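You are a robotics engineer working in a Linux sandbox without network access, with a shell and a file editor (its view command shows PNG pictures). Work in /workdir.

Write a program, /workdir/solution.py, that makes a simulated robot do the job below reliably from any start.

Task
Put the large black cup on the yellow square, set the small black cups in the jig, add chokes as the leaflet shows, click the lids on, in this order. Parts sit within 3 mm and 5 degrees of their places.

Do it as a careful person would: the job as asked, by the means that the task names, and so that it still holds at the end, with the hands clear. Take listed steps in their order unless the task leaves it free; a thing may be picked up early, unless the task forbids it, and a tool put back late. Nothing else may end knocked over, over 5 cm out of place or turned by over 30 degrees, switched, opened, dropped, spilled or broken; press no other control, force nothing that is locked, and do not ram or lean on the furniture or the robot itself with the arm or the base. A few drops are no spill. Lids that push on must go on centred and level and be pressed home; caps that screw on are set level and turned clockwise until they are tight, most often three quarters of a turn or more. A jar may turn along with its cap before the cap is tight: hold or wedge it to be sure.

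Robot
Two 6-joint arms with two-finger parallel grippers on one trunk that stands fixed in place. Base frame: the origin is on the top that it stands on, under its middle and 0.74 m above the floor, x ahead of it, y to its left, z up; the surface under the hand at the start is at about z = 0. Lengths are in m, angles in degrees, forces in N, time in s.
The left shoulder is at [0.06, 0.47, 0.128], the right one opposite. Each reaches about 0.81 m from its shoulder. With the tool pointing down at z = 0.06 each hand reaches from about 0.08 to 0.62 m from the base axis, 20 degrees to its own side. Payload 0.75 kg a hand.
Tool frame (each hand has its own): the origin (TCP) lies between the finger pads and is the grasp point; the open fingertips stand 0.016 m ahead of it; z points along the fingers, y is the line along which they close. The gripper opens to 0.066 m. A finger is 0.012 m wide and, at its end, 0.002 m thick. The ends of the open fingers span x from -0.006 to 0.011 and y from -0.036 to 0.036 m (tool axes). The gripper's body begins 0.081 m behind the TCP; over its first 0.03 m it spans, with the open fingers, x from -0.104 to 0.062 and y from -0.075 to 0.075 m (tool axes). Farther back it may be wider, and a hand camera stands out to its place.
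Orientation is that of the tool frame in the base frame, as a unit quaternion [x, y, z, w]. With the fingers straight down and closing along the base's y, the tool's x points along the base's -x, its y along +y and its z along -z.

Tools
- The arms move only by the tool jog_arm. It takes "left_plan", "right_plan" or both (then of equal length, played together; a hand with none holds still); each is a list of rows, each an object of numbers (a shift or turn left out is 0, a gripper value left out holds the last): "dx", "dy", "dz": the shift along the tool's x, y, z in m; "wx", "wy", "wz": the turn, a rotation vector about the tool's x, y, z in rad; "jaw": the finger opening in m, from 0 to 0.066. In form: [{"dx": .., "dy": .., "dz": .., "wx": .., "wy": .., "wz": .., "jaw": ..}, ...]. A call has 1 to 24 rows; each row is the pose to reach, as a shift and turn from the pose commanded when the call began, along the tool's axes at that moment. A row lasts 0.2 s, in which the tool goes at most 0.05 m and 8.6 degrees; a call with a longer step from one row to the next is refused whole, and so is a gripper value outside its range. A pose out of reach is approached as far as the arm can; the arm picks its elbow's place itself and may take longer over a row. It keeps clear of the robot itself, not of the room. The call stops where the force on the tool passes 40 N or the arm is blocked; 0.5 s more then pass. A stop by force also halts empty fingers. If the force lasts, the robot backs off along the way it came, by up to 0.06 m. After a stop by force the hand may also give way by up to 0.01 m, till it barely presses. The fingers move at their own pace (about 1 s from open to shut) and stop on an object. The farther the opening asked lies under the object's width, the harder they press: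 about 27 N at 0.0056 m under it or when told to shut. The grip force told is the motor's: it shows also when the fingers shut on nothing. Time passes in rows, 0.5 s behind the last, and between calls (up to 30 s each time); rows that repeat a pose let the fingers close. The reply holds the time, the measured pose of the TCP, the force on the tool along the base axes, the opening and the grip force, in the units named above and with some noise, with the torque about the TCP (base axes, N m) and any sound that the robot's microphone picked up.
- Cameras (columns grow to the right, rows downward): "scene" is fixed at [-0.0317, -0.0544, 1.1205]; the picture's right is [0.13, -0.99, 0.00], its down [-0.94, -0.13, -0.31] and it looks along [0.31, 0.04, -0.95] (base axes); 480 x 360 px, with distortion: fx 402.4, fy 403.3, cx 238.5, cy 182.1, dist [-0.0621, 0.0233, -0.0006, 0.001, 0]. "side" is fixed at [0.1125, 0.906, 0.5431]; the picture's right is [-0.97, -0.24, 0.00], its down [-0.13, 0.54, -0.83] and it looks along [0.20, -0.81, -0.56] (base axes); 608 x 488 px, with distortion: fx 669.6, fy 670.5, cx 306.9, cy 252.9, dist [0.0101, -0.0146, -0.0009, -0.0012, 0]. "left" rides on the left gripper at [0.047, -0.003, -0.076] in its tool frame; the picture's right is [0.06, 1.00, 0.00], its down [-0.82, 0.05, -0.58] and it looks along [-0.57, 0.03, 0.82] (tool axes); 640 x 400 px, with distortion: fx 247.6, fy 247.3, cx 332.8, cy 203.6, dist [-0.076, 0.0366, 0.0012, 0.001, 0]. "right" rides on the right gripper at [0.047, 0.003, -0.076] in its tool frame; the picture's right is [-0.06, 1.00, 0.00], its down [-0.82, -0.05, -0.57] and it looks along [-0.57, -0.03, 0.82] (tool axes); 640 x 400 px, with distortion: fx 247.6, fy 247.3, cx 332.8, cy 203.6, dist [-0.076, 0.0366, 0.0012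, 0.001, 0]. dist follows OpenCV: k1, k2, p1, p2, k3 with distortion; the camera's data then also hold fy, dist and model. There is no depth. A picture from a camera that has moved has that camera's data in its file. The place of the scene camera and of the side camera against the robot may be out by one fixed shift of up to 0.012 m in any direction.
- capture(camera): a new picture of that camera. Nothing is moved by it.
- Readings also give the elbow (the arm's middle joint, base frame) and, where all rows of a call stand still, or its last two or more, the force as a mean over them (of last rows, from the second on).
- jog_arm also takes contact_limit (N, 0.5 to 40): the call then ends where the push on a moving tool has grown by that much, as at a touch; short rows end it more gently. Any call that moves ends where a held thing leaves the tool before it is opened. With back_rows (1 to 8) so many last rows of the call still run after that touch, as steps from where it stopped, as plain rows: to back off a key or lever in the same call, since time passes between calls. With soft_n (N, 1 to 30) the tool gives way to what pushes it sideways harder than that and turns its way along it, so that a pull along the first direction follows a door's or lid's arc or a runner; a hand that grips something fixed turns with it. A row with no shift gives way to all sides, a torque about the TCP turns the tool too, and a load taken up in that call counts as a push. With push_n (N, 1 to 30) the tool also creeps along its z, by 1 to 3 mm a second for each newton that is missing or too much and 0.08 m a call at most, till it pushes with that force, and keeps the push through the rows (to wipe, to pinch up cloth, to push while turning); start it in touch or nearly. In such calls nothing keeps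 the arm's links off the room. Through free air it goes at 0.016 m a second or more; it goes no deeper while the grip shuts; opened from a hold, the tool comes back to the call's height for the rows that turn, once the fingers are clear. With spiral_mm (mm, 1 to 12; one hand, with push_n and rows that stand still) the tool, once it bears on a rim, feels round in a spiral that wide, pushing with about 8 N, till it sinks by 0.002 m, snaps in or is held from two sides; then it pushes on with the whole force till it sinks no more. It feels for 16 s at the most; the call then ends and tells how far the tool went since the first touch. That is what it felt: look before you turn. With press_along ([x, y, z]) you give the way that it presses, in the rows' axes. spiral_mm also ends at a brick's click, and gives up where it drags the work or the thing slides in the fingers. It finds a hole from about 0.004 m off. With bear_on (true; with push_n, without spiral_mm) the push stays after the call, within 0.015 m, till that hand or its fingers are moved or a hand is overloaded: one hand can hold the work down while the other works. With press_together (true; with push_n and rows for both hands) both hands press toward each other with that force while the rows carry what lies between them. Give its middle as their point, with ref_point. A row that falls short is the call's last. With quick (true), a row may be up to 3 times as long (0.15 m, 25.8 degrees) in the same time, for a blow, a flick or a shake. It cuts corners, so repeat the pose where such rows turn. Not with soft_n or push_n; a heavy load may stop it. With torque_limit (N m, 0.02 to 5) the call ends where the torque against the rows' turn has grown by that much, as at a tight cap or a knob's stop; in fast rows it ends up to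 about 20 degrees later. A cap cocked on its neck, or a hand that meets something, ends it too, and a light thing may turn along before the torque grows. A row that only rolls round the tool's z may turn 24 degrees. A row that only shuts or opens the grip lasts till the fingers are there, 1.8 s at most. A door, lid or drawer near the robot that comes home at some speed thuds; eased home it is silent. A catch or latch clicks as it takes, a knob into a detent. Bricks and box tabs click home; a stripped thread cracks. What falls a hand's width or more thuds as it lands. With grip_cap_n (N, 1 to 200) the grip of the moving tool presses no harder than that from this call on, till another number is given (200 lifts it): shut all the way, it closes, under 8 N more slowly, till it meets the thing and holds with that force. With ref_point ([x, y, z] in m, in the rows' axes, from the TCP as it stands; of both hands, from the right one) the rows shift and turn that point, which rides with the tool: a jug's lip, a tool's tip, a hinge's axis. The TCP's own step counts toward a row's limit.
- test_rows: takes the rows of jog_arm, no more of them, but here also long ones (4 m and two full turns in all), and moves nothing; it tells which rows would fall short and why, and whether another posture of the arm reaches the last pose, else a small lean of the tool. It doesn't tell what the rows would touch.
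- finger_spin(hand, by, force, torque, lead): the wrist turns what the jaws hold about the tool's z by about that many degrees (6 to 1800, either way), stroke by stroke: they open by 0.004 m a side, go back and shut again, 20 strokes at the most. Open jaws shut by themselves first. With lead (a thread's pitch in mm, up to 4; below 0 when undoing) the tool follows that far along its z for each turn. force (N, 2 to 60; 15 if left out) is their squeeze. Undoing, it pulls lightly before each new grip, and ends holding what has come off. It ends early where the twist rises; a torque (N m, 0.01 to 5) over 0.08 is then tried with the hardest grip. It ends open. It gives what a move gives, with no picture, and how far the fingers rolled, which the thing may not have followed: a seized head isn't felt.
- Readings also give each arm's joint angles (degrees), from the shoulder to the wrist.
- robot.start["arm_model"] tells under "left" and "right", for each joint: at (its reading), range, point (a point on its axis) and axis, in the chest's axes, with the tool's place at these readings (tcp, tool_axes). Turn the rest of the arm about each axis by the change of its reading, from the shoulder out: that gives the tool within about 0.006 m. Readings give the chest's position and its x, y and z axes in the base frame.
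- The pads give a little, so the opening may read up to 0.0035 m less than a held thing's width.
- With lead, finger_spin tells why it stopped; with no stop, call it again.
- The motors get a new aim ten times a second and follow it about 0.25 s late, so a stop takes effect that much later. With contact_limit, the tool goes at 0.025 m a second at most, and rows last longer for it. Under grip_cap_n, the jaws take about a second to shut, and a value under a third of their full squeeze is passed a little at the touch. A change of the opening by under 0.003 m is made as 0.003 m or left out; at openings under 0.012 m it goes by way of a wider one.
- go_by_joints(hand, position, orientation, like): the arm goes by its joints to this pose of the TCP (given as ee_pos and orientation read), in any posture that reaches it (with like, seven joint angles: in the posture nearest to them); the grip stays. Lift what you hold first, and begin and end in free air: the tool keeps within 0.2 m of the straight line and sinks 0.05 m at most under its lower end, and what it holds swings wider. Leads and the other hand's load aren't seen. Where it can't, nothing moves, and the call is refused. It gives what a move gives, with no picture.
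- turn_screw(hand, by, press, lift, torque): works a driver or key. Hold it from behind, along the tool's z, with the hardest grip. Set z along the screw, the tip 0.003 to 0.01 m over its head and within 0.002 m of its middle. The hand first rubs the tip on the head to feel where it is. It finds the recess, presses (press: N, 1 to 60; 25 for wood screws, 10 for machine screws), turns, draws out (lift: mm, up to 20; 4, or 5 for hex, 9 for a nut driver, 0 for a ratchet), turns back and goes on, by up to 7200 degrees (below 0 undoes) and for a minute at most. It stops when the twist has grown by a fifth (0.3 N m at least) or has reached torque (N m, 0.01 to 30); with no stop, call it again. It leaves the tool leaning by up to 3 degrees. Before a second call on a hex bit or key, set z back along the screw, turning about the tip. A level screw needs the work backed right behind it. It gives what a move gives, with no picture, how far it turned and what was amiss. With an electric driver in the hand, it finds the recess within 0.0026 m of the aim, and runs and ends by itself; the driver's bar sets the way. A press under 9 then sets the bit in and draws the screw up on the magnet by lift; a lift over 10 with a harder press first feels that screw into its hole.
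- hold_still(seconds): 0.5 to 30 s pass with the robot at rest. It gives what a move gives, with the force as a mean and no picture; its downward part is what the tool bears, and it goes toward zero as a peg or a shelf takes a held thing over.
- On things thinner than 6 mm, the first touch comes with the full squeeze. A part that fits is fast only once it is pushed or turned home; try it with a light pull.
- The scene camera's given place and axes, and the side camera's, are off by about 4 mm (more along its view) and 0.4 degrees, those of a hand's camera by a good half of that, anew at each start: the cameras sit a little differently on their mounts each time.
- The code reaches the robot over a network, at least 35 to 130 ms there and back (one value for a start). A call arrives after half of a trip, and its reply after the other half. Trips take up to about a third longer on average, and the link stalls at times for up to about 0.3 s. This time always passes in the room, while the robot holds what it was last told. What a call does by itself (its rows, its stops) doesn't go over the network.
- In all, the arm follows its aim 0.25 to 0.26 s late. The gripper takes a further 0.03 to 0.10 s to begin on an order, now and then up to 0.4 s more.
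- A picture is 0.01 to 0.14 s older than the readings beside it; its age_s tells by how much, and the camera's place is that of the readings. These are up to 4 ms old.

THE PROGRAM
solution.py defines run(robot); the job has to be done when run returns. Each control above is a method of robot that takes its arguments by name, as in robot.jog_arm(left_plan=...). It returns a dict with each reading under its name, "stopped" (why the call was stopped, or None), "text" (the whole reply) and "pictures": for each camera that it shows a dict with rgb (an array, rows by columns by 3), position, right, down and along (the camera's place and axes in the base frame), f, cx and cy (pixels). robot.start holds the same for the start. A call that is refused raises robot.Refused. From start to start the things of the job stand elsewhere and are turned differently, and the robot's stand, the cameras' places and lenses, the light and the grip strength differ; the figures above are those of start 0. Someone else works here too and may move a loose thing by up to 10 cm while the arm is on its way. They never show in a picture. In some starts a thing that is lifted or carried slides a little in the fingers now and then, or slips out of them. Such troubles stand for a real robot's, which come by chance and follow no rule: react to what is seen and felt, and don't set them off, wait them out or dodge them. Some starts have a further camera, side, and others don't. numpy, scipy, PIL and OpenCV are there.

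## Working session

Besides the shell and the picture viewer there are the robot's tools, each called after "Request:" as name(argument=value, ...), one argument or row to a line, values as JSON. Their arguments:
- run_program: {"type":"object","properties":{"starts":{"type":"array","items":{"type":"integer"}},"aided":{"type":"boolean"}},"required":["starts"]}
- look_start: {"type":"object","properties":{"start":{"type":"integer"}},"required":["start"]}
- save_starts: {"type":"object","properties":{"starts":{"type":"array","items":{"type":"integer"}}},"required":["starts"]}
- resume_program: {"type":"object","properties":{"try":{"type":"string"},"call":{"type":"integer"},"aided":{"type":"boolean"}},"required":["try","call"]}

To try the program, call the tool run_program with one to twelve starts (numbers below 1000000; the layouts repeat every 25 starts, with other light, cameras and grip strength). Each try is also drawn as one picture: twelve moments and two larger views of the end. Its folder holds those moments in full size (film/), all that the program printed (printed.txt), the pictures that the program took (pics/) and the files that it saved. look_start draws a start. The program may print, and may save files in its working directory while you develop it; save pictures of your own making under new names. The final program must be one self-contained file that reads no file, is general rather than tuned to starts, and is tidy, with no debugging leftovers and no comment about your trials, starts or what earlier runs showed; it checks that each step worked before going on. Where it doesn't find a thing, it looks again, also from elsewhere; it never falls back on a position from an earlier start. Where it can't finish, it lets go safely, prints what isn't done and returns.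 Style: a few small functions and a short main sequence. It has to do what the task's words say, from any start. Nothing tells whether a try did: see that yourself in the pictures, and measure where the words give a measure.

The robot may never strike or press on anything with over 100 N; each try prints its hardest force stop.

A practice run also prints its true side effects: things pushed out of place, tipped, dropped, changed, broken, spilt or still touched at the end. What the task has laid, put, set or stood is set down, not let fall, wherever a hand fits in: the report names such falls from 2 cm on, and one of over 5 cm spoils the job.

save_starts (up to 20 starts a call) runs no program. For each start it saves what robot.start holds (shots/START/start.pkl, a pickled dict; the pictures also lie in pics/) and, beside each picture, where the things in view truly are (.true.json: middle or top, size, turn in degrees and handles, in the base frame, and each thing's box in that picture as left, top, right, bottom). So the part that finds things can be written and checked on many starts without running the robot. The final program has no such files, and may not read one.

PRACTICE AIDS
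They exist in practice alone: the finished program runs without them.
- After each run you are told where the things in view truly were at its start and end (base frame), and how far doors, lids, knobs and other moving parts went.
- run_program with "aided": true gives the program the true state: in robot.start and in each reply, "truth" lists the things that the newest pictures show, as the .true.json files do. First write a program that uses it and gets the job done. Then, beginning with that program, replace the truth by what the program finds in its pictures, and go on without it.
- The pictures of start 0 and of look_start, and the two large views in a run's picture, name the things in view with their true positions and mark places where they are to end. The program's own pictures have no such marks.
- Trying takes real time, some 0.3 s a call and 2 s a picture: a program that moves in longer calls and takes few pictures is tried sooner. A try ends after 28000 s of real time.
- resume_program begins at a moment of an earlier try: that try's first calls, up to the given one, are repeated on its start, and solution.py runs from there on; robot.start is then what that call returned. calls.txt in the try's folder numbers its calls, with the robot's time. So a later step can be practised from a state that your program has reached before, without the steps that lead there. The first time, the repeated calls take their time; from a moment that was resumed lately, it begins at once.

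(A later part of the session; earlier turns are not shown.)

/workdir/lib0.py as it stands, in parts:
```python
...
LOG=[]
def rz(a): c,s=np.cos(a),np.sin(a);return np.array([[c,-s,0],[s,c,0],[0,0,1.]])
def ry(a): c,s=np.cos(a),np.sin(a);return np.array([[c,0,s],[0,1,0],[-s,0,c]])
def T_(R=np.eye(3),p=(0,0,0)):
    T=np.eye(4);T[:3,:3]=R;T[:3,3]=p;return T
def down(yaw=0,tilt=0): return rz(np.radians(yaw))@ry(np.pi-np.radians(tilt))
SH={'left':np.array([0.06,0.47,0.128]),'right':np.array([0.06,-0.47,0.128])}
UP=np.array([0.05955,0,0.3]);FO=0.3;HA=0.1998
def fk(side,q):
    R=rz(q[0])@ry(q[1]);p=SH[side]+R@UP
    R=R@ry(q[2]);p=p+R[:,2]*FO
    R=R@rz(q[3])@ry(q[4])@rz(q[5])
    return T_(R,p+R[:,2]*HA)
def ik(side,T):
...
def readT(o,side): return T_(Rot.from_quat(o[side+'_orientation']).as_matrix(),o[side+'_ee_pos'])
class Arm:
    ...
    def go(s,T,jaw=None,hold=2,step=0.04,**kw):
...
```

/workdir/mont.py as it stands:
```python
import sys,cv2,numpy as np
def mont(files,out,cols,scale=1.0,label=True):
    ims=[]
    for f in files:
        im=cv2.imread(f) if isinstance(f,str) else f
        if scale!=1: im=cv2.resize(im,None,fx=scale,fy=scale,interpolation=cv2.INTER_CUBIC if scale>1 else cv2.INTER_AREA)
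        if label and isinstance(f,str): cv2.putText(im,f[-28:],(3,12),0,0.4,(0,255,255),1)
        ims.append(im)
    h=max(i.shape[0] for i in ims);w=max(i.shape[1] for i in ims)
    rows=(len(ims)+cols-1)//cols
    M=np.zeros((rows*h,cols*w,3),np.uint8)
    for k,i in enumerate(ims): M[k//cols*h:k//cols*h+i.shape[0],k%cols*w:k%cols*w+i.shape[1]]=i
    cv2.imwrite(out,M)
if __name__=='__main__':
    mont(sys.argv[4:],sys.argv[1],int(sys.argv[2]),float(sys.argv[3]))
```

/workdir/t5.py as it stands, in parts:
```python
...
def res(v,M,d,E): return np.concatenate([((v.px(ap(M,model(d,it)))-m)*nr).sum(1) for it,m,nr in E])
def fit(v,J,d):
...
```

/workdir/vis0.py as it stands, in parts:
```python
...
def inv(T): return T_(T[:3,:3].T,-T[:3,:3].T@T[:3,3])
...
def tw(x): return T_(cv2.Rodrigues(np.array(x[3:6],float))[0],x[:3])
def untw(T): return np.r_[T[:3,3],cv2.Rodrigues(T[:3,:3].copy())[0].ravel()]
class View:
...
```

View /workdir/v/a.png

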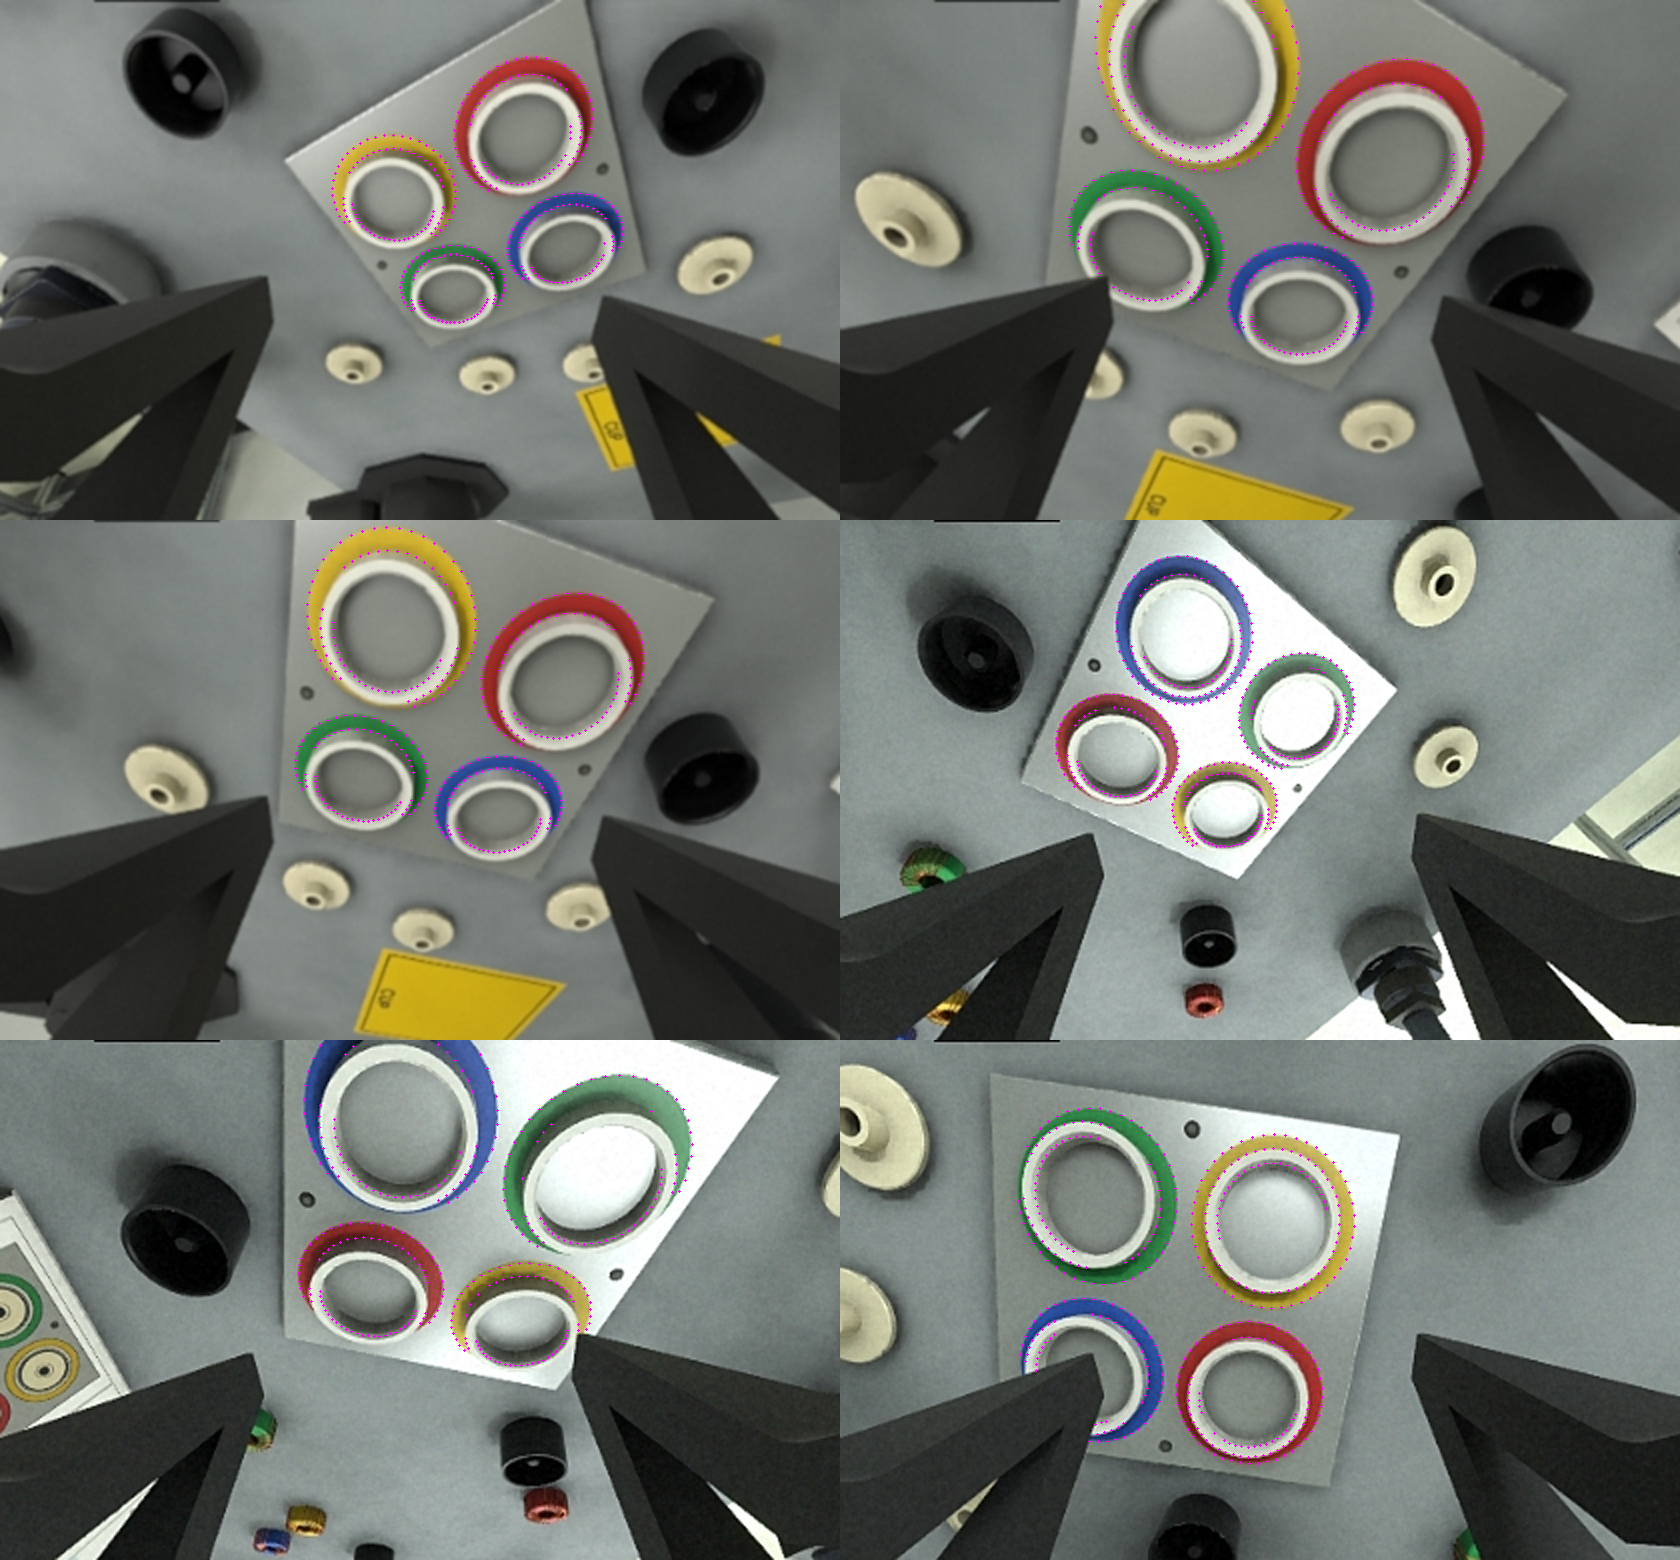

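```bash
cd /workdir; cat > t6.py <<'E'
from t5 import *
import t5
d=np.array([0.045,0.041,0.0326,0.0272,0.0113])
out={}
for s,jy in [(1,0.05),(5,0),(13,-0.1)]:
    L=pickle.load(open(f'runs/004_start{s}/log.pkl','rb'))
    D=[]
    for l in L:
        if l['kind']!='pic': continue
        v=View(l['pic']);M,E=fit(v,[0.29,jy,0.006],d)
        E=[e for e in E if e[0][1]!='in']
        r=least_squares(lambda x:res(v,M@tw(x),d,E),np.zeros(6),loss='soft_l1',f_scale=0.3,x_scale=[.001]*3+[.01]*3);M=M@tw(r.x)
        D.append(dict(side=l['side'],tag=l['tag'],cam=v.T,M=M,read=readT(l['o'],l['side']),cmd=l['cmd'],n=len(r.fun),med=np.median(abs(r.fun)),F=l['o'][l['side']+'_wrist_force']))
    out[s]=D
pickle.dump(out,open('cal.pkl','wb'))
E
time python t6.py
cat > t7.py <<'E'
from vis0 import *
out=pickle.load(open('cal.pkl','rb'))
def frames(side,q):
    R=rz(q[0]);a=[R[:,2],R[:,1],R[:,1]];p=[SH[side],SH[side]]
    R=R@ry(q[1]);e=SH[side]+R@UP;p.append(e)
    R=R@ry(q[2]);w=e+R[:,2]*FO;a.append(R[:,2]);R=R@rz(q[3]);a.append(R[:,1]);R=R@ry(q[4]);a.append(R[:,2]);p+=[w,w,w]
    R=R@rz(q[5])
    return np.array(a),np.array(p),e,w,R
def grav(side,q):
    a,p,e,w,R=frames(side,q)
    ms=[(0.79,SH[side]*.35+e*.65,1),(0.32+0.41,e*.5+w*.5,2),(0.115+0.6,w+R@[-0.01,0,0.09],5)]
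    return np.array([sum(np.cross(c-p[j],[0,0,-9.81*m])@a[j] for m,c,k in ms if j<=k) for j in range(6)])
if __name__=='__main__':
 for s,D in out.items():
  for side in SH:
    d=[x for x in D if x['side']==side and x['tag']=='cal' and x['med']<0.4 and x['n']>100]
    mount=tw(np.mean([untw(inv(x['read'])@x['cam']) for x in d],0))
    Q=[ik(side,x['cam']@inv(mount)) for x in d];G=[grav(side,q) for q in Q];S=[np.clip((ik(side,x['cmd'])-q)/0.005,-1,1) for x,q in zip(d,Q)]
    for mode in ['none','off','off+flex','off+flex+sgn','off+flex+sgn+cmd','all+scale']:
        def f(x):
            r=[]
            for y,q,g,sg in zip(d,Q,G,S):
                dq=0
                if 'off' in mode or 'all' in mode: dq=dq+x[12:18]
                if 'flex' in mode or 'all' in mode: dq=dq+x[18:24]*g
                if 'sgn' in mode or 'all' in mode: dq=dq+x[24:30]*np.tanh(g/0.03)
                if 'cmd' in mode or 'all' in mode: dq=dq+x[30:36]*sg
                M=y['M'].copy()
                if 'scale' in mode: M[:3,3]*=1+x[36]
                T=fk(side,q+dq)@mount@tw(x[6:12])@M
                r.append(untw(inv(T_(rz(x[5]),x[:3]))@T)*[1000,1000,1000,200,200,200])
            return np.r_[np.ravel(r),x[3:5],x[6:9]/0.003,x[9:12]/0.005,x[12:]/0.1]
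        x0=np.zeros(37);x0[:3]=[0.29,0,0.006]
        r=least_squares(f,x0,loss='soft_l1');e=r.fun[:len(d)*6].reshape(-1,6)
        print(s,side,len(d),mode,'rms',np.round(e.std(0)*[1,1,1,.286,.286,.286],2),'J',np.round(r.x[:3]*1000,1),np.round(np.degrees(r.x[5]),1))
        if mode in('off','off+flex+sgn','all+scale'): print('      mount',np.round(r.x[6:9]*1000,1),np.round(np.degrees(r.x[9:12]),2),'off',np.round(np.degrees(r.x[12:18]),2),'flex',np.round(np.degrees(r.x[18:24]),2),'sgn',np.round(np.degrees(r.x[24:30]),2),'cmd',np.round(np.degrees(r.x[30:36]),2),r.x[36:])
E
time python t7.py
```

```text
1 left 32 none rms [5.06 6.25 9.18 1.91 1.24 0.88] J [282.4  52.4  10.4] 0.2
1 left 32 off rms [0.34 0.44 0.42 0.27 0.36 0.1 ] J [310.5  56.8   4.6] 0.7
      mount [-1.3 -1.2 -1.8] [-0.02  0.28  0.19] off [ 0.    0.96 -0.67  3.48 -0.98  1.49] flex [0. 0. 0. 0. 0. 0.] sgn [0. 0. 0. 0. 0. 0.] cmd [0. 0. 0. 0. 0. 0.] [0.]
1 left 32 off+flex rms [0.36 0.43 0.42 0.27 0.36 0.09] J [310.5  56.9   5. ] 0.7
1 left 32 off+flex+sgn rms [0.37 0.43 0.43 0.27 0.36 0.09] J [310.5  56.9   4.9] 0.7
      mount [-1.3 -1.  -2.1] [-0.    0.28  0.19] off [-0.    0.42 -0.78  3.49 -0.96  1.48] flex [ 0.    0.02  0.29 -0.02 -0.24 -0.05] sgn [-0.    0.42 -0.78 -0.01 -0.01 -0.  ] cmd [0. 0. 0. 0. 0. 0.] [0.]
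1 left 32 off+flex+sgn+cmd rms [0.39 0.42 0.42 0.26 0.36 0.09] J [310.7  56.9   4.7] 0.7
1 left 32 all+scale rms [0.37 0.37 0.41 0.26 0.36 0.08] J [311.3  56.3   4.3] 0.7
      mount [-1.  -0.6 -3.5] [-0.01  0.27  0.18] off [-0.    0.47 -1.31  3.49 -0.9   1.49] flex [-0.    0.03  0.55  0.21 -0.29 -0.06] sgn [ 0.    0.47 -1.31 -0.03 -0.04  0.01] cmd [ 0.    0.   -0.02 -0.04  0.02  0.01] [0.0064]
1 right 32 none rms [0.66 1.06 1.44 0.47 0.3  0.16] J [293.7  47.   11.4] -0.3
1 right 32 off rms [0.15 0.16 0.33 0.16 0.14 0.04] J [299.5  49.2   9.3] -0.4
      mount [0.7 2.5 3.2] [-0.41  0.13  0.07] off [-0.   -0.32  0.24 -0.57 -0.62 -2.46] flex [0. 0. 0. 0. 0. 0.] sgn [0. 0. 0. 0. 0. 0.] cmd [0. 0. 0. 0. 0. 0.] [0.]
1 right 32 off+flex rms [0.18 0.16 0.33 0.15 0.14 0.04] J [299.7  49.9   8.1] -0.4
1 right 32 off+flex+sgn rms [0.19 0.17 0.33 0.14 0.13 0.04] J [299.7  49.8   8.1] -0.4
      mount [0.7 1.8 3.9] [-0.44  0.12  0.07] off [-0.   -0.06  0.04 -0.56 -0.6  -2.48] flex [ 0.   -0.01  0.01  0.28  0.2   0.  ] sgn [ 0.   -0.06  0.04 -0.05 -0.04  0.01] cmd [0. 0. 0. 0. 0. 0.] [0.]
1 right 32 off+flex+sgn+cmd rms [0.23 0.18 0.31 0.13 0.13 0.04] J [299.6  49.9   7.8] -0.4
1 right 32 all+scale rms [0.23 0.18 0.31 0.13 0.13 0.04] J [299.6  49.9   7.8] -0.4
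      mount [0.7 1.7 3.9] [-0.45  0.13  0.07] off [-0.   -0.05  0.07 -0.58 -0.58 -2.5 ] flex [ 0.   -0.01 -0.    0.17  0.27 -0.01] sgn [ 0.   -0.05  0.07 -0.05 -0.08  0.  ] cmd [ 0.02 -0.    0.    0.06 -0.01 -0.01] [0.0001]
5 left 32 none rms [1.7  2.6  3.71 0.96 0.46 0.38] J [300.3  -6.3   0.5] 0.5
5 left 32 off rms [0.17 0.14 0.19 0.15 0.18 0.04] J [288.8  -3.    5.4] -0.4
      mount [0.2 0.1 0.5] [-0.22  0.31  0.18] off [ 0.    0.1  -0.11 -1.09  1.08  3.51] flex [0. 0. 0. 0. 0. 0.] sgn [0. 0. 0. 0. 0. 0.] cmd [0. 0. 0. 0. 0. 0.] [0.]
5 left 32 off+flex rms [0.21 0.15 0.22 0.13 0.17 0.04] J [289.2  -3.7   4.6] -0.4
5 left 32 off+flex+sgn rms [0.21 0.15 0.23 0.13 0.17 0.04] J [289.2  -3.7   4.5] -0.4
      mount [ 0.3 -0.3  1.1] [-0.24  0.3   0.18] off [ 0.    0.17  0.03 -1.08  1.06  3.49] flex [-0.   -0.02 -0.09  0.05  0.23 -0.01] sgn [-0.    0.17  0.03 -0.01 -0.01 -0.06] cmd [0. 0. 0. 0. 0. 0.] [0.]
5 left 32 off+flex+sgn+cmd rms [0.19 0.17 0.22 0.13 0.17 0.04] J [289.1  -3.7   4.3] -0.4
5 left 32 all+scale rms [0.19 0.18 0.22 0.13 0.17 0.04] J [289.1  -3.8   4.3] -0.4
      mount [ 0.2 -0.3  0.9] [-0.24  0.3   0.18] off [-0.    0.17 -0.07 -1.07  1.07  3.5 ] flex [-0.   -0.02 -0.04  0.07  0.21 -0.01] sgn [ 0.    0.17 -0.07 -0.01 -0.02 -0.06] cmd [-0.    0.   -0.    0.02  0.02 -0.  ] [0.001]
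5 right 32 none rms [1.01 1.57 2.26 0.83 0.4  0.3 ] J [289.5  -3.9  14.3] 0.6
5 right 32 off rms [0.16 0.15 0.25 0.13 0.12 0.04] J [300.3  -3.2   7.3] -0.4
      mount [ 2.4 -0.1 -3.4] [-0.28 -0.06 -0.05] off [ 0.   -0.04  0.4  -1.19 -1.01  3.82] flex [0. 0. 0. 0. 0. 0.] sgn [0. 0. 0. 0. 0. 0.] cmd [0. 0. 0. 0. 0. 0.] [0.]
5 right 32 off+flex rms [0.16 0.16 0.25 0.13 0.12 0.04] J [300.3  -3.2   6.7] -0.4
5 right 32 off+flex+sgn rms [0.16 0.16 0.25 0.13 0.12 0.04] J [300.3  -3.2   6.7] -0.4
      mount [ 2.4 -0.4 -3. ] [-0.31 -0.06 -0.05] off [ 0.   -0.02  0.09 -1.19 -1.03  3.82] flex [ 0.    0.    0.07  0.18  0.03 -0.  ] sgn [ 0.   -0.02  0.09 -0.01  0.02 -0.01] cmd [0. 0. 0. 0. 0. 0.] [0.]
5 right 32 off+flex+sgn+cmd rms [0.16 0.15 0.26 0.13 0.11 0.04] J [300.3  -3.2   6.6] -0.4
5 right 32 all+scale rms [0.15 0.16 0.26 0.13 0.11 0.04] J [300.3  -3.3   6.6] -0.4
      mount [ 2.4 -0.5 -2.8] [-0.31 -0.06 -0.05] off [-0.   -0.03  0.15 -1.18 -1.03  3.82] flex [-0.    0.    0.04  0.22  0.04 -0.  ] sgn [-0.   -0.03  0.15 -0.01  0.02 -0.01] cmd [-0.01  0.   -0.01 -0.01 -0.02 -0.01] [-0.0006]
13 left 32 none rms [2.09 1.6  2.92 0.56 0.71 0.39] J [292.5 -85.5  11.1] -0.6
13 left 32 off rms [0.19 0.34 0.22 0.15 0.14 0.05] J [303.  -98.1   6.1] 0.2
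      mount [-1.8  3.2  1.2] [-0.17  0.18  0.13] off [-0.    0.06 -0.23  0.5  -1.32 -1.26] flex [0. 0. 0. 0. 0. 0.] sgn [0. 0. 0. 0. 0. 0.] cmd [0. 0. 0. 0. 0. 0.] [0.]
13 left 32 off+flex rms [0.22 0.33 0.21 0.14 0.13 0.04] J [303.1 -98.4   4.5] 0.2
13 left 32 off+flex+sgn rms [0.2  0.33 0.21 0.14 0.13 0.04] J [303.1 -98.4   4.5] 0.2
      mount [-1.8  2.4  2.1] [-0.28  0.17  0.13] off [-0.    0.09  0.08  0.49 -1.38 -1.27] flex [-0.   -0.01 -0.11  0.25  0.32  0.02] sgn [-0.    0.09  0.08  0.02 -0.   -0.02] cmd [0. 0. 0. 0. 0. 0.] [0.]
13 left 32 off+flex+sgn+cmd rms [0.2  0.32 0.22 0.13 0.13 0.04] J [303.2 -98.6   4.2] 0.2
13 left 32 all+scale rms [0.2  0.32 0.22 0.13 0.13 0.04] J [303.2 -98.6   4.2] 0.2
      mount [-1.8  2.3  2.3] [-0.29  0.17  0.12] off [ 0.    0.11  0.03  0.49 -1.39 -1.26] flex [ 0.   -0.01 -0.09  0.34  0.4   0.03] sgn [ 0.    0.11  0.03  0.   -0.01 -0.  ] cmd [ 0.02 -0.    0.    0.01  0.    0.  ] [0.0002]
13 right 32 none rms [4.74 2.21 5.25 0.48 1.27 0.59] J [ 303.6 -116.2   17.3] 0.9
13 right 32 off rms [0.22 0.23 0.27 0.15 0.11 0.05] J [300.4 -95.1   8.4] 0.6
      mount [ 2.3 -0.6 -2.2] [-0.26  0.04  0.02] off [-0.    0.22 -0.42  1.82 -1.93  3.53] flex [0. 0. 0. 0. 0. 0.] sgn [0. 0. 0. 0. 0. 0.] cmd [0. 0. 0. 0. 0. 0.] [0.]
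13 right 32 off+flex rms [0.23 0.24 0.27 0.13 0.09 0.05] J [300.6 -94.9   9.9] 0.6
13 right 32 off+flex+sgn rms [0.25 0.22 0.27 0.13 0.09 0.05] J [300.7 -94.7   9.8] 0.6
      mount [ 2.3  0.3 -3.2] [-0.19  0.03  0.01] off [ 0.    0.17 -0.47  1.82 -1.89  3.53] flex [-0.   -0.01  0.12 -0.35 -0.5   0.  ] sgn [-0.    0.17 -0.47 -0.02  0.03 -0.03] cmd [0. 0. 0. 0. 0. 0.] [0.]
13 right 32 off+flex+sgn+cmd rms [0.24 0.22 0.27 0.13 0.09 0.05] J [300.7 -94.7   9.8] 0.6
13 right 32 all+scale rms [0.24 0.22 0.27 0.13 0.09 0.05] J [300.6 -94.9   9.9] 0.6
      mount [ 2.3  0.1 -2.6] [-0.19  0.03  0.01] off [ 0.    0.15 -0.41  1.83 -1.9   3.54] flex [-0.   -0.01  0.1  -0.35 -0.53  0.  ] sgn [-0.    0.15 -0.41 -0.02  0.03 -0.03] cmd [-0.   -0.   -0.01 -0.02 -0.01  0.01] [-0.0021]
real	0m52.133s
user	0m51.932s
sys	0m0.314s

real	0m43.259s
user	0m43.375s
sys	0m0.040s
```

```bash
cd /workdir; cat > e2.py <<'E'
def show(a,tag=''):
    q=ik(a.side,readT(a.o,a.side));qc=ik(a.side,a.T)
    print(tag,'t',a.o['clock'],'cmd-q',np.round(np.degrees(qc-q),2),'q',np.round(np.degrees(q),2),'dp',np.round((readT(a.o,a.side)-a.T)[:3,3]*1000,1),a.o[a.side+'_wrist_force'])
def absgo(a,T):
    a.o=a.r.go_by_joints(hand=a.side,position=list(map(float,T[:3,3])),orientation=list(map(float,Rot.from_matrix(T[:3,:3]).as_quat())));a.T=T.copy()
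def run(robot):
    A={s:Arm(robot,s) for s in SH}
    park={'left':T_(down(0),[0.3,0.5,0.3]),'right':T_(down(0),[0.3,-0.5,0.3])}
    for s in A: absgo(A[s],park[s]);show(A[s],'abs')
    print(A['right'].o['text'])
    a=A['left']
    for T0 in [T_(down(-60,20),[0.3,-0.05,0.12]),T_(down(-40,0),[0.25,0.1,0.12])]:
        absgo(a,T0);show(a,'abs')
        a.o=robot.hold_still(seconds=3);show(a,'hold3')
        a.o=robot.hold_still(seconds=10);show(a,'hold10')
        q0=ik('left',T0)
        for k in list(range(1,9))+list(range(7,-9,-1))+list(range(-7,9)):
            a.go(fk('left',q0+np.radians(0.2*k)*np.array([1,-1,1,1,1,1])),hold=0);show(a,f'{k:3d}')
        a.o=robot.hold_still(seconds=3);show(a,'hold3')
        for k in [-8,8,-8,8,0]:
            a.go(fk('left',q0+np.radians(0.2*k)*np.array([1,-1,1,1,1,1])),hold=0);show(a,f'jump {k:3d}')
            a.o=robot.hold_still(seconds=1);show(a,'hold1')
    pickle.dump(LOG,open('log.pkl','wb'))
E
cat lib0.py e2.py > solution.py
```

```text
(no output)
```

Request:
run_program(
  starts=[10],
)

```text
start 10: the program ran to its end; ended at 128 s after 110 calls; force stops 0; side effects: none; picture: runs/005_start10/film.png
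truly, at the start (base frame, m): large black cup middle [0.55, -0.139, 0.063], turned -174.0 degrees; yellow square top [0.396, -0.33, 0.0], turned -90.0 degrees; small black cup middle [0.277, 0.431, 0.018], turned -162.0 degrees; red choke middle [0.281, 0.183, 0.011], turned -176.0 degrees; small black cup middle [0.169, 0.374, 0.018], turned -85.0 degrees; blue choke middle [0.323, 0.335, 0.011], turned -119.0 degrees; small black cup middle [0.03, 0.158, 0.018], turned -20.0 degrees; yellow choke middle [0.391, 0.19, 0.011], turned 102.0 degrees; small black cup middle [0.401, 0.371, 0.018], turned 101.0 degrees; green choke middle [0.233, 0.25, 0.011], turned -14.0 degrees; cream lid middle [0.231, -0.187, 0.012], turned -88.0 degrees; cream lid middle [0.411, -0.185, 0.012], turned 148.0 degrees; cream lid middle [0.324, -0.159, 0.012], turned -27.0 degrees; cream lid middle [0.207, -0.37, 0.012], turned -136.0 degrees; leaflet middle [0.568, 0.255, 0.133], turned -86.0 degrees; masking tape middle [0.606, -0.42, 0.013], turned -90.0 degrees
truly, at the end (base frame, m): large black cup middle [0.55, -0.139, 0.063], turned -174.0 degrees; yellow square top [0.396, -0.33, 0.0], turned -90.0 degrees; small black cup middle [0.277, 0.431, 0.018], turned -162.0 degrees; red choke middle [0.281, 0.183, 0.011], turned -176.0 degrees; small black cup middle [0.169, 0.374, 0.018], turned -85.0 degrees; blue choke middle [0.323, 0.335, 0.011], turned -119.0 degrees; small black cup middle [0.03, 0.158, 0.018], turned -20.0 degrees; yellow choke middle [0.391, 0.19, 0.011], turned 102.0 degrees; small black cup middle [0.401, 0.371, 0.018], turned 101.0 degrees; green choke middle [0.233, 0.25, 0.011], turned -14.0 degrees; cream lid middle [0.231, -0.187, 0.012],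 turned -88.0 degrees; cream lid middle [0.411, -0.185, 0.012], turned 148.0 degrees; cream lid middle [0.324, -0.159, 0.012], turned -27.0 degrees; cream lid middle [0.207, -0.37, 0.012], turned -136.0 degrees; leaflet middle [0.568, 0.255, 0.133], turned -86.0 degrees; masking tape middle [0.606, -0.42, 0.013], turned -90.0 degrees
3.89 -22.89] dp [ -3.   -0.5 -12. ] [3.2, -8.3, -0.3]
  3 t 108.4 cmd-q [ 0.38 -1.67 -0.    0.07 -0.06  0.3 ] q [-62.6   14.67  93.61   0.53  74.05 -22.52] dp [ -2.9  -0.9 -12. ] [3.3, -7.7, 0.0]
  4 t 109.1 cmd-q [ 0.22 -1.51 -0.25  0.26  0.23  0.14] q [-62.24  14.31  94.05   0.54  73.96 -22.16] dp [ -2.5  -0.4 -12. ] [3.5, -8.3, 0.9]
  5 t 109.9 cmd-q [ 0.37 -1.66 -0.11  0.11  0.29  0.24] q [-62.18  14.26  94.12   0.89  74.09 -22.06] dp [ -2.5  -1.5 -12.4] [4.1, -9.1, -0.3]
  6 t 110.6 cmd-q [ 0.27 -1.42 -0.37  0.29  0.36  0.3 ] q [-61.89  13.82  94.58   0.91  74.23 -21.92] dp [ -3.   -0.6 -11.9] [3.2, -8.4, 0.2]
  7 t 111.4 cmd-q [ 0.22 -1.42 -0.36  0.22  0.49  0.44] q [-61.64  13.63  94.77   1.18  74.3  -21.85] dp [ -2.2  -0.8 -11.9] [3.3, -7.3, -0.1]
  8 t 112.1 cmd-q [ 0.26 -1.59 -0.19  0.28 -0.03  0.14] q [-61.48  13.6   94.8    1.32  75.01 -21.36] dp [ -3.   -0.2 -12.1] [1.6, -5.0, -1.1]
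hold3 t 115.7 cmd-q [ 0.23 -1.55 -0.22  0.28 -0.05  0.22] q [-61.44  13.55  94.83   1.32  75.03 -21.44] dp [ -2.9   0.1 -11.9] [1.6, -5.5, -0.6]
jump  -8 t 116.6 cmd-q [-0.04 -0.14 -1.34 -0.49 -0.05 -0.12] q [-64.37  15.35  92.75  -1.11  71.84 -24.3 ] dp [-1.3  7.1 -7.9] [-2.0, 7.7, -1.1]
hold1 t 118.2 cmd-q [-0.02 -0.37 -1.06 -0.58 -0.02 -0.07] q [-64.4   15.58  92.46  -1.02  71.81 -24.35] dp [-0.6  5.8 -8.2] [-2.8, 6.3, -0.9]
jump   8 t 119.2 cmd-q [ 0.28 -1.38 -0.3   0.14  0.36  0.31] q [-61.49  13.39  94.9    1.46  74.62 -21.53] dp [ -2.3  -0.8 -11.2] [2.9, -8.4, -0.4]
hold1 t 120.7 cmd-q [ 0.25 -1.31 -0.45  0.14  0.44  0.29] q [-61.47  13.31  95.05   1.46  74.55 -21.51] dp [ -2.4  -0.3 -11.4] [4.0, -7.7, -0.8]
jump  -8 t 121.7 cmd-q [-0.07 -0.16 -1.29 -0.32 -0.08 -0.34] q [-64.35  15.37  92.7   -1.28  71.87 -24.08] dp [-1.6  6.8 -7.8] [-3.3, 6.9, -0.2]
hold1 t 123.2 cmd-q [-0.11 -0.21 -1.2  -0.23 -0.04 -0.31] q [-64.31  15.42  92.61  -1.37  71.83 -24.11] dp [-1.3  6.3 -7.7] [-2.9, 6.7, -0.6]
jump   8 t 124.2 cmd-q [ 0.19 -1.62 -0.1   0.31  0.39  0.43] q [-61.41  13.62  94.71   1.29  74.6  -21.65] dp [ -1.8  -1.7 -11.9] [3.7, -8.4, -0.8]
hold1 t 125.7 cmd-q [ 0.19 -1.53 -0.14  0.3   0.19  0.33] q [-61.41  13.54  94.75   1.3   74.8  -21.55] dp [ -2.2  -0.9 -11.5] [3.9, -7.0, 0.1]
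jump   0 t 126.5 cmd-q [-0.13 -0.25 -1.34 -0.23  0.15 -0.04] q [-62.69  13.86  94.35   0.23  73.24 -22.78] dp [-1.4  6.4 -8.5] [-2.8, 7.5, -0.2]
hold1 t 128.0 cmd-q [-0.13 -0.37 -1.12 -0.15 -0.05  0.03] q [-62.69  13.98  94.12   0.15  73.43 -22.85] dp [-1.4  5.9 -8.2] [-3.5, 6.9, -0.9]
```

```bash
cd /workdir; cut -c1-150 runs/005_start10/printed.txt | sed -n '1,2p;24,76p' | sed 's/  */ /g'
```

```text
abs t 1.7 cmd-q [ 0.27 -0.98 0.01 -0.11 0.06 0.48] q [ 6.85 -19.63 97.09 0.11 103.44 6.65] dp [ 3.2 -0.4 -4.1] [6.0, 0.0, 4.5]
abs t 2.7 cmd-q [-0.42 -0.89 -0.01 0.08 0.21 -0.4 ] q [ -6.7 -19.72 97.11 -0.08 103.29 -6.72] dp [ 3.5 1.1 -3.8] [5.1, 0.6, 4.2]
hold10 t 19.0 cmd-q [ 0.02 -0.59 -0.97 -0.11 0.15 -0.01] q [-65.95 32.21 67.87 2.41 61.45 -6.66] dp [ -1.4 3.4 -11.8] [-2.0, 4.7, 0.4]
 1 t 19.8 cmd-q [ 0.21 -0.77 -0.71 0.21 -0.26 0.09] q [-65.94 32.19 67.81 2.29 62.05 -6.56] dp [ -4.1 2.5 -12.4] [-5.3, 10.4, -1.6]
 2 t 20.5 cmd-q [ 0.32 -0.97 -0.52 0.13 -0.23 0.29] q [-65.86 32.2 67.82 2.57 62.23 -6.56] dp [ -4.6 1.4 -13.2] [-3.4, 6.3, -0.3]
 3 t 21.3 cmd-q [ 0.3 -1.17 -0.34 0.05 -0.11 0.19] q [-65.63 32.2 67.84 2.85 62.31 -6.27] dp [ -3.6 0.5 -13.8] [0.1, -0.5, 0.9]
 4 t 22.0 cmd-q [ 0.15 -1.4 -0.31 0.41 0.03 0.06] q [-65.28 32.22 68.01 2.7 62.36 -5.93] dp [ -3.1 0.2 -15.8] [3.4, -6.3, 1.7]
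 5 t 22.8 cmd-q [ 0.19 -1.5 -0.27 0.34 -0.06 0.08] q [-65.12 32.13 68.17 2.97 62.65 -5.75] dp [ -3.3 0.3 -16.6] [2.2, -5.3, 0.3]
 6 t 23.6 cmd-q [ 0.21 -1.74 -0.3 0.3 -0.19 0.18] q [-64.94 32.17 68.4 3.21 62.98 -5.65] dp [ -3.7 0.8 -19.2] [2.5, -5.1, -1.1]
 7 t 24.3 cmd-q [ 0.17 -1.98 0. 0.54 -0.21 0.17] q [-64.7 32.21 68.3 3.16 63.2 -5.44] dp [ -3.5 -0.4 -19.7] [4.9, -11.4, -0.2]
 8 t 25.1 cmd-q [ 0.27 -2.07 -0.23 0.26 -0.01 0.34] q [-64.6 32.1 68.73 3.64 63.21 -5.41] dp [ -3.8 -0.1 -21.8] [4.6, -11.6, -0.6]
 7 t 25.8 cmd-q [ 0.08 -1.87 -0.4 -0.04 -0.31 0.17] q [-64.61 32.1 68.7 3.75 63.3 -5.44] dp [ -1.9 2.6 -21.1] [2.5, -4.4, -0.7]
 6 t 26.6 cmd-q [-0.08 -1.72 -0.48 -0.33 -0.5 0.04] q [-64.65 32.15 68.58 3.83 63.29 -5.51] dp [ -0.1 4.5 -20.3] [-1.5, 3.4, -2.6]
 5 t 27.3 cmd-q [-0.31 -1.44 -0.75 0.01 -0.21 -0.25] q [-64.62 32.07 68.65 3.29 62.8 -5.42] dp [ 1. 5.2 -19.1] [1.0, -2.2, -1.3]
 4 t 28.1 cmd-q [-0.27 -1.24 -0.92 -0.16 -0.38 -0.28] q [-64.86 32.06 68.62 3.26 62.77 -5.59] dp [ 0.6 6.3 -18.3] [-1.5, 6.6, -1.8]
 3 t 28.8 cmd-q [-0.4 -1.1 -0.97 -0.1 -0.06 -0.38] q [-64.93 32.12 68.47 3. 62.25 -5.69] dp [ 2. 5.9 -16.9] [-1.1, 2.8, -1.6]
 2 t 29.6 cmd-q [-0.27 -0.86 -1.07 -0.27 -0.17 -0.32] q [-65.26 32.08 68.37 2.97 62.16 -5.95] dp [ 1. 6.3 -15.3] [-2.5, 6.6, -2.0]
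 1 t 30.3 cmd-q [-0.32 -0.64 -1.08 -0.07 -0.02 -0.34] q [-65.42 32.06 68.18 2.57 61.81 -6.14] dp [ 1.1 5.7 -13.1] [-3.5, 8.1, -1.1]
 0 t 31.1 cmd-q [-0.24 -0.8 -0.55 -0.22 -0.35 -0.34] q [-65.69 32.42 67.45 2.53 61.94 -6.33] dp [ 1.3 4.6 -11.8] [-4.7, 10.8, -1.6]
 -1 t 31.8 cmd-q [-0.28 -0.71 -0.8 -0.3 -0.42 -0.42] q [-65.85 32.54 67.5 2.41 61.81 -6.46] dp [ 1.4 6. -12.6] [-2.8, 10.5, -1.1]
 -2 t 32.8 cmd-q [-0.26 -0.59 -0.84 -0.25 0.14 -0.01] q [-66.07 32.62 67.34 2.15 61.05 -7.06] dp [ 1.8 4.3 -11.1] [-1.1, 2.9, 1.1]
 -3 t 33.5 cmd-q [-0.09 -0.62 -0.86 -0.51 -0.11 0.18] q [-66.44 32.84 67.16 2.21 61.11 -7.45] dp [ 0.7 4.8 -11.8] [-5.1, 10.3, -1.9]
 -4 t 34.3 cmd-q [-0.21 -0.69 -0.8 -0.46 -0.43 -0.13] q [-66.52 33.11 66.9 1.97 61.22 -7.35] dp [ 1.3 5.9 -12.5] [-3.1, 11.5, -1.5]
 -5 t 35.0 cmd-q [-0.43 -0.51 -1.07 0.07 -0.32 -0.33] q [-66.5 33.13 66.97 1.24 60.91 -7.35] dp [ 1.6 6.8 -12.3] [-3.6, 10.6, -1.8]
 -6 t 35.8 cmd-q [-0.22 -0.75 -0.58 -0.15 -0.7 -0.27] q [-66.92 33.57 66.28 1.25 61.09 -7.6 ] dp [ 0.5 5.5 -12.1] [-4.0, 11.0, -1.4]
 -7 t 36.7 cmd-q [-0.19 -0.84 -0.46 -0.26 -0.21 -0.17] q [-67.14 33.87 65.96 1.16 60.4 -7.9 ] dp [ 1.4 3.7 -11.7] [-0.1, 2.8, 0.3]
 -8 t 37.4 cmd-q [-0.16 -0.56 -0.79 -0.31 -0.05 -0.24] q [-67.37 33.79 66.09 1.01 60.04 -8.03] dp [ 1. 4.3 -10.8] [-0.2, 3.0, 0.6]
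 -7 t 38.2 cmd-q [-0. -0.79 -0.57 0.16 -0.13 -0.28] q [-67.33 33.81 66.07 0.74 60.32 -7.79] dp [ -1.6 2.6 -11.7] [-2.1, 4.2, -0.3]
 -6 t 38.9 cmd-q [ 0.19 -1.04 -0.26 0.34 -0.14 -0.08] q [-67.32 33.86 65.96 0.76 60.53 -7.79] dp [ -3.5 0.5 -12.4] [1.2, -5.0, 1.4]
 -5 t 39.7 cmd-q [ 0.24 -1.27 -0.28 0.29 0.11 0.06] q [-67.17 33.9 66.18 1.01 60.48 -7.73] dp [ -3.5 -0.2 -14.6] [2.3, -7.7, 0.9]
 -4 t 40.4 cmd-q [ 0.31 -1.4 -0.25 0.17 0.28 0.14] q [-67.04 33.82 66.35 1.33 60.51 -7.61] dp [ -3.6 -1. -15.4] [2.0, -7.6, 1.1]
 -3 t 41.2 cmd-q [ 0.31 -1.64 -0.17 0.06 -0.05 0.29] q [-66.84 33.87 66.47 1.65 61.04 -7.57] dp [ -3.5 -0. -17.7] [2.5, -7.5, -0.2]
 -2 t 42.0 cmd-q [ 0.17 -1.84 -0.43 0.21 0.22 0.24] q [-66.51 33.87 66.93 1.7 60.97 -7.31] dp [ -2.9 0.6 -21. ] [3.1, -9.5, 0.0]
 -1 t 42.8 cmd-q [ 0.38 -2.01 -0.25 -0.2 -0.17 0.44] q [-66.51 33.84 66.95 2.3 61.57 -7.31] dp [ -3.8 0.8 -21.9] [3.5, -9.3, -0.1]
 0 t 43.5 cmd-q [ 0.24 -1.82 -0.51 0.12 0.27 0.37] q [-66.17 33.45 67.41 2.18 61.32 -7.04] dp [ -3.3 0.5 -21.1] [4.6, -12.2, 0.0]
 1 t 44.3 cmd-q [ 0.16 -2. -0.23 0.27 0.14 0.46] q [-65.9 33.42 67.33 2.24 61.65 -6.93] dp [ -2.7 -0. -21.2] [3.9, -11.1, -1.7]
 2 t 45.1 cmd-q [ 0.29 -1.97 -0.28 0.17 0.1 0.16] q [-65.82 33.19 67.58 2.53 61.89 -6.44] dp [ -3.7 -0.1 -21.2] [3.4, -9.9, -0.3]
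 3 t 45.9 cmd-q [ 0.22 -1.86 -0.47 0.35 0.17 -0. ] q [-65.55 32.89 67.97 2.56 62.03 -6.07] dp [ -3.7 0.4 -21.2] [3.9, -9.7, -1.4]
 4 t 46.9 cmd-q [ 0.06 -1.91 -0.44 0.58 -0.08 -0.17] q [-65.2 32.74 68.14 2.53 62.47 -5.7 ] dp [ -3.3 1.4 -21.8] [2.1, -6.5, -0.8]
 5 t 47.6 cmd-q [ 0.08 -2.03 -0.28 0.48 0.14 -0.06] q [-65.02 32.66 68.18 2.82 62.45 -5.62] dp [ -2.6 0.2 -21.7] [5.2, -12.6, -0.6]
 6 t 48.4 cmd-q [ 0.28 -2.09 -0.22 0.23 -0.24 0.17] q [-65.01 32.52 68.32 3.28 63.03 -5.65] dp [ -4.1 0.6 -22.2] [1.9, -6.4, -0.7]
 7 t 49.2 cmd-q [ 0.13 -2.12 -0.04 0.37 0.02 0.14] q [-64.66 32.35 68.34 3.33 62.97 -5.41] dp [ -2.5 -0.5 -21.1] [4.3, -11.4, 0.7]
 8 t 49.9 cmd-q [ 0.28 -2.11 -0.13 0.09 -0.04 0.34] q [-64.61 32.13 68.63 3.81 63.23 -5.41] dp [ -3.2 -0.2 -21.5] [4.2, -10.8, -0.3]
hold3 t 53.5 cmd-q [ 0.24 -2.03 -0.18 0.1 -0.06 0.29] q [-64.57 32.05 68.68 3.8 63.25 -5.36] dp [ -3. 0.2 -21.1] [4.4, -9.1, -0.8]
jump -8 t 54.6 cmd-q [-0.05 -0.34 -1.51 -0.2 0.1 -0.27] q [-67.48 33.56 66.81 0.91 59.9 -8.01] dp [ -1.3 6. -12.9] [-3.1, 10.5, 0.1]
hold1 t 56.2 cmd-q [-0.01 -0.41 -1.4 -0.32 0.15 -0.09] q [-67.52 33.63 66.7 1.02 59.85 -8.19] dp [ -1.1 5.4 -12.8] [-3.8, 9.5, -0.8]
jump 8 t 57.2 cmd-q [ 0. -1.97 -0.38 0.24 0.3 0.44] q [-64.33 31.99 68.88 3.66 62.9 -5.52] dp [ -1.2 0.7 -21.4] [5.0, -11.2, -0.4]
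hold1 t 58.8 cmd-q [ 0. -1.95 -0.47 0.17 0.3 0.21] q [-64.34 31.97 68.97 3.73 62.89 -5.28] dp [ -1.2 1.1 -21.7] [5.4, -11.7, -1.1]
jump -8 t 59.8 cmd-q [-0.04 -0.33 -1.21 -0.25 -0.38 -0.09] q [-67.49 33.56 66.51 0.96 60.37 -8.18] dp [ -1.3 6.3 -11.5] [-4.4, 10.7, -0.9]
hold1 t 61.3 cmd-q [-0.07 -0.58 -0.96 0.04 -0.16 -0.11] q [-67.47 33.81 66.26 0.66 60.15 -8.16] dp [ -1.3 4.5 -12.2] [-3.9, 9.1, -1.6]
jump 8 t 62.3 cmd-q [ 0.08 -2.06 0.01 0.14 -0.07 0.37] q [-64.41 32.08 68.49 3.76 63.26 -5.45] dp [ -1.4 0.1 -20.2] [4.6, -10.5, -0.9]
hold1 t 63.8 cmd-q [ 0.05 -2. -0.06 0.23 -0.14 0.32] q [-64.38 32.03 68.56 3.68 63.33 -5.39] dp [ -1.6 0.6 -20.2] [3.7, -8.9, -1.0]
jump 0 t 64.6 cmd-q [-0.12 -0.37 -1.39 -0.2 -0.03 -0.22] q [-65.81 32. 68.29 2.5 61.62 -6.45] dp [ -0.8 6.2 -12.5] [-4.2, 10.2, 0.0]
hold1 t 66.1 cmd-q [-0.13 -0.46 -1.15 -0.12 -0.13 -0.1 ] q [-65.81 32.09 68.05 2.42 61.72 -6.58] dp [ -0.7 5.5 -12. ] [-2.7, 9.9, -1.4]
abs t 67.4 cmd-q [ 0.31 -1.62 -0. -0.31 0.26 -0.09] q [-63.13 15.23 93.01 0.31 73.13 -22.73] dp [ -0.9 -1. -11.8] [3.7, -8.3, -0.5]
```

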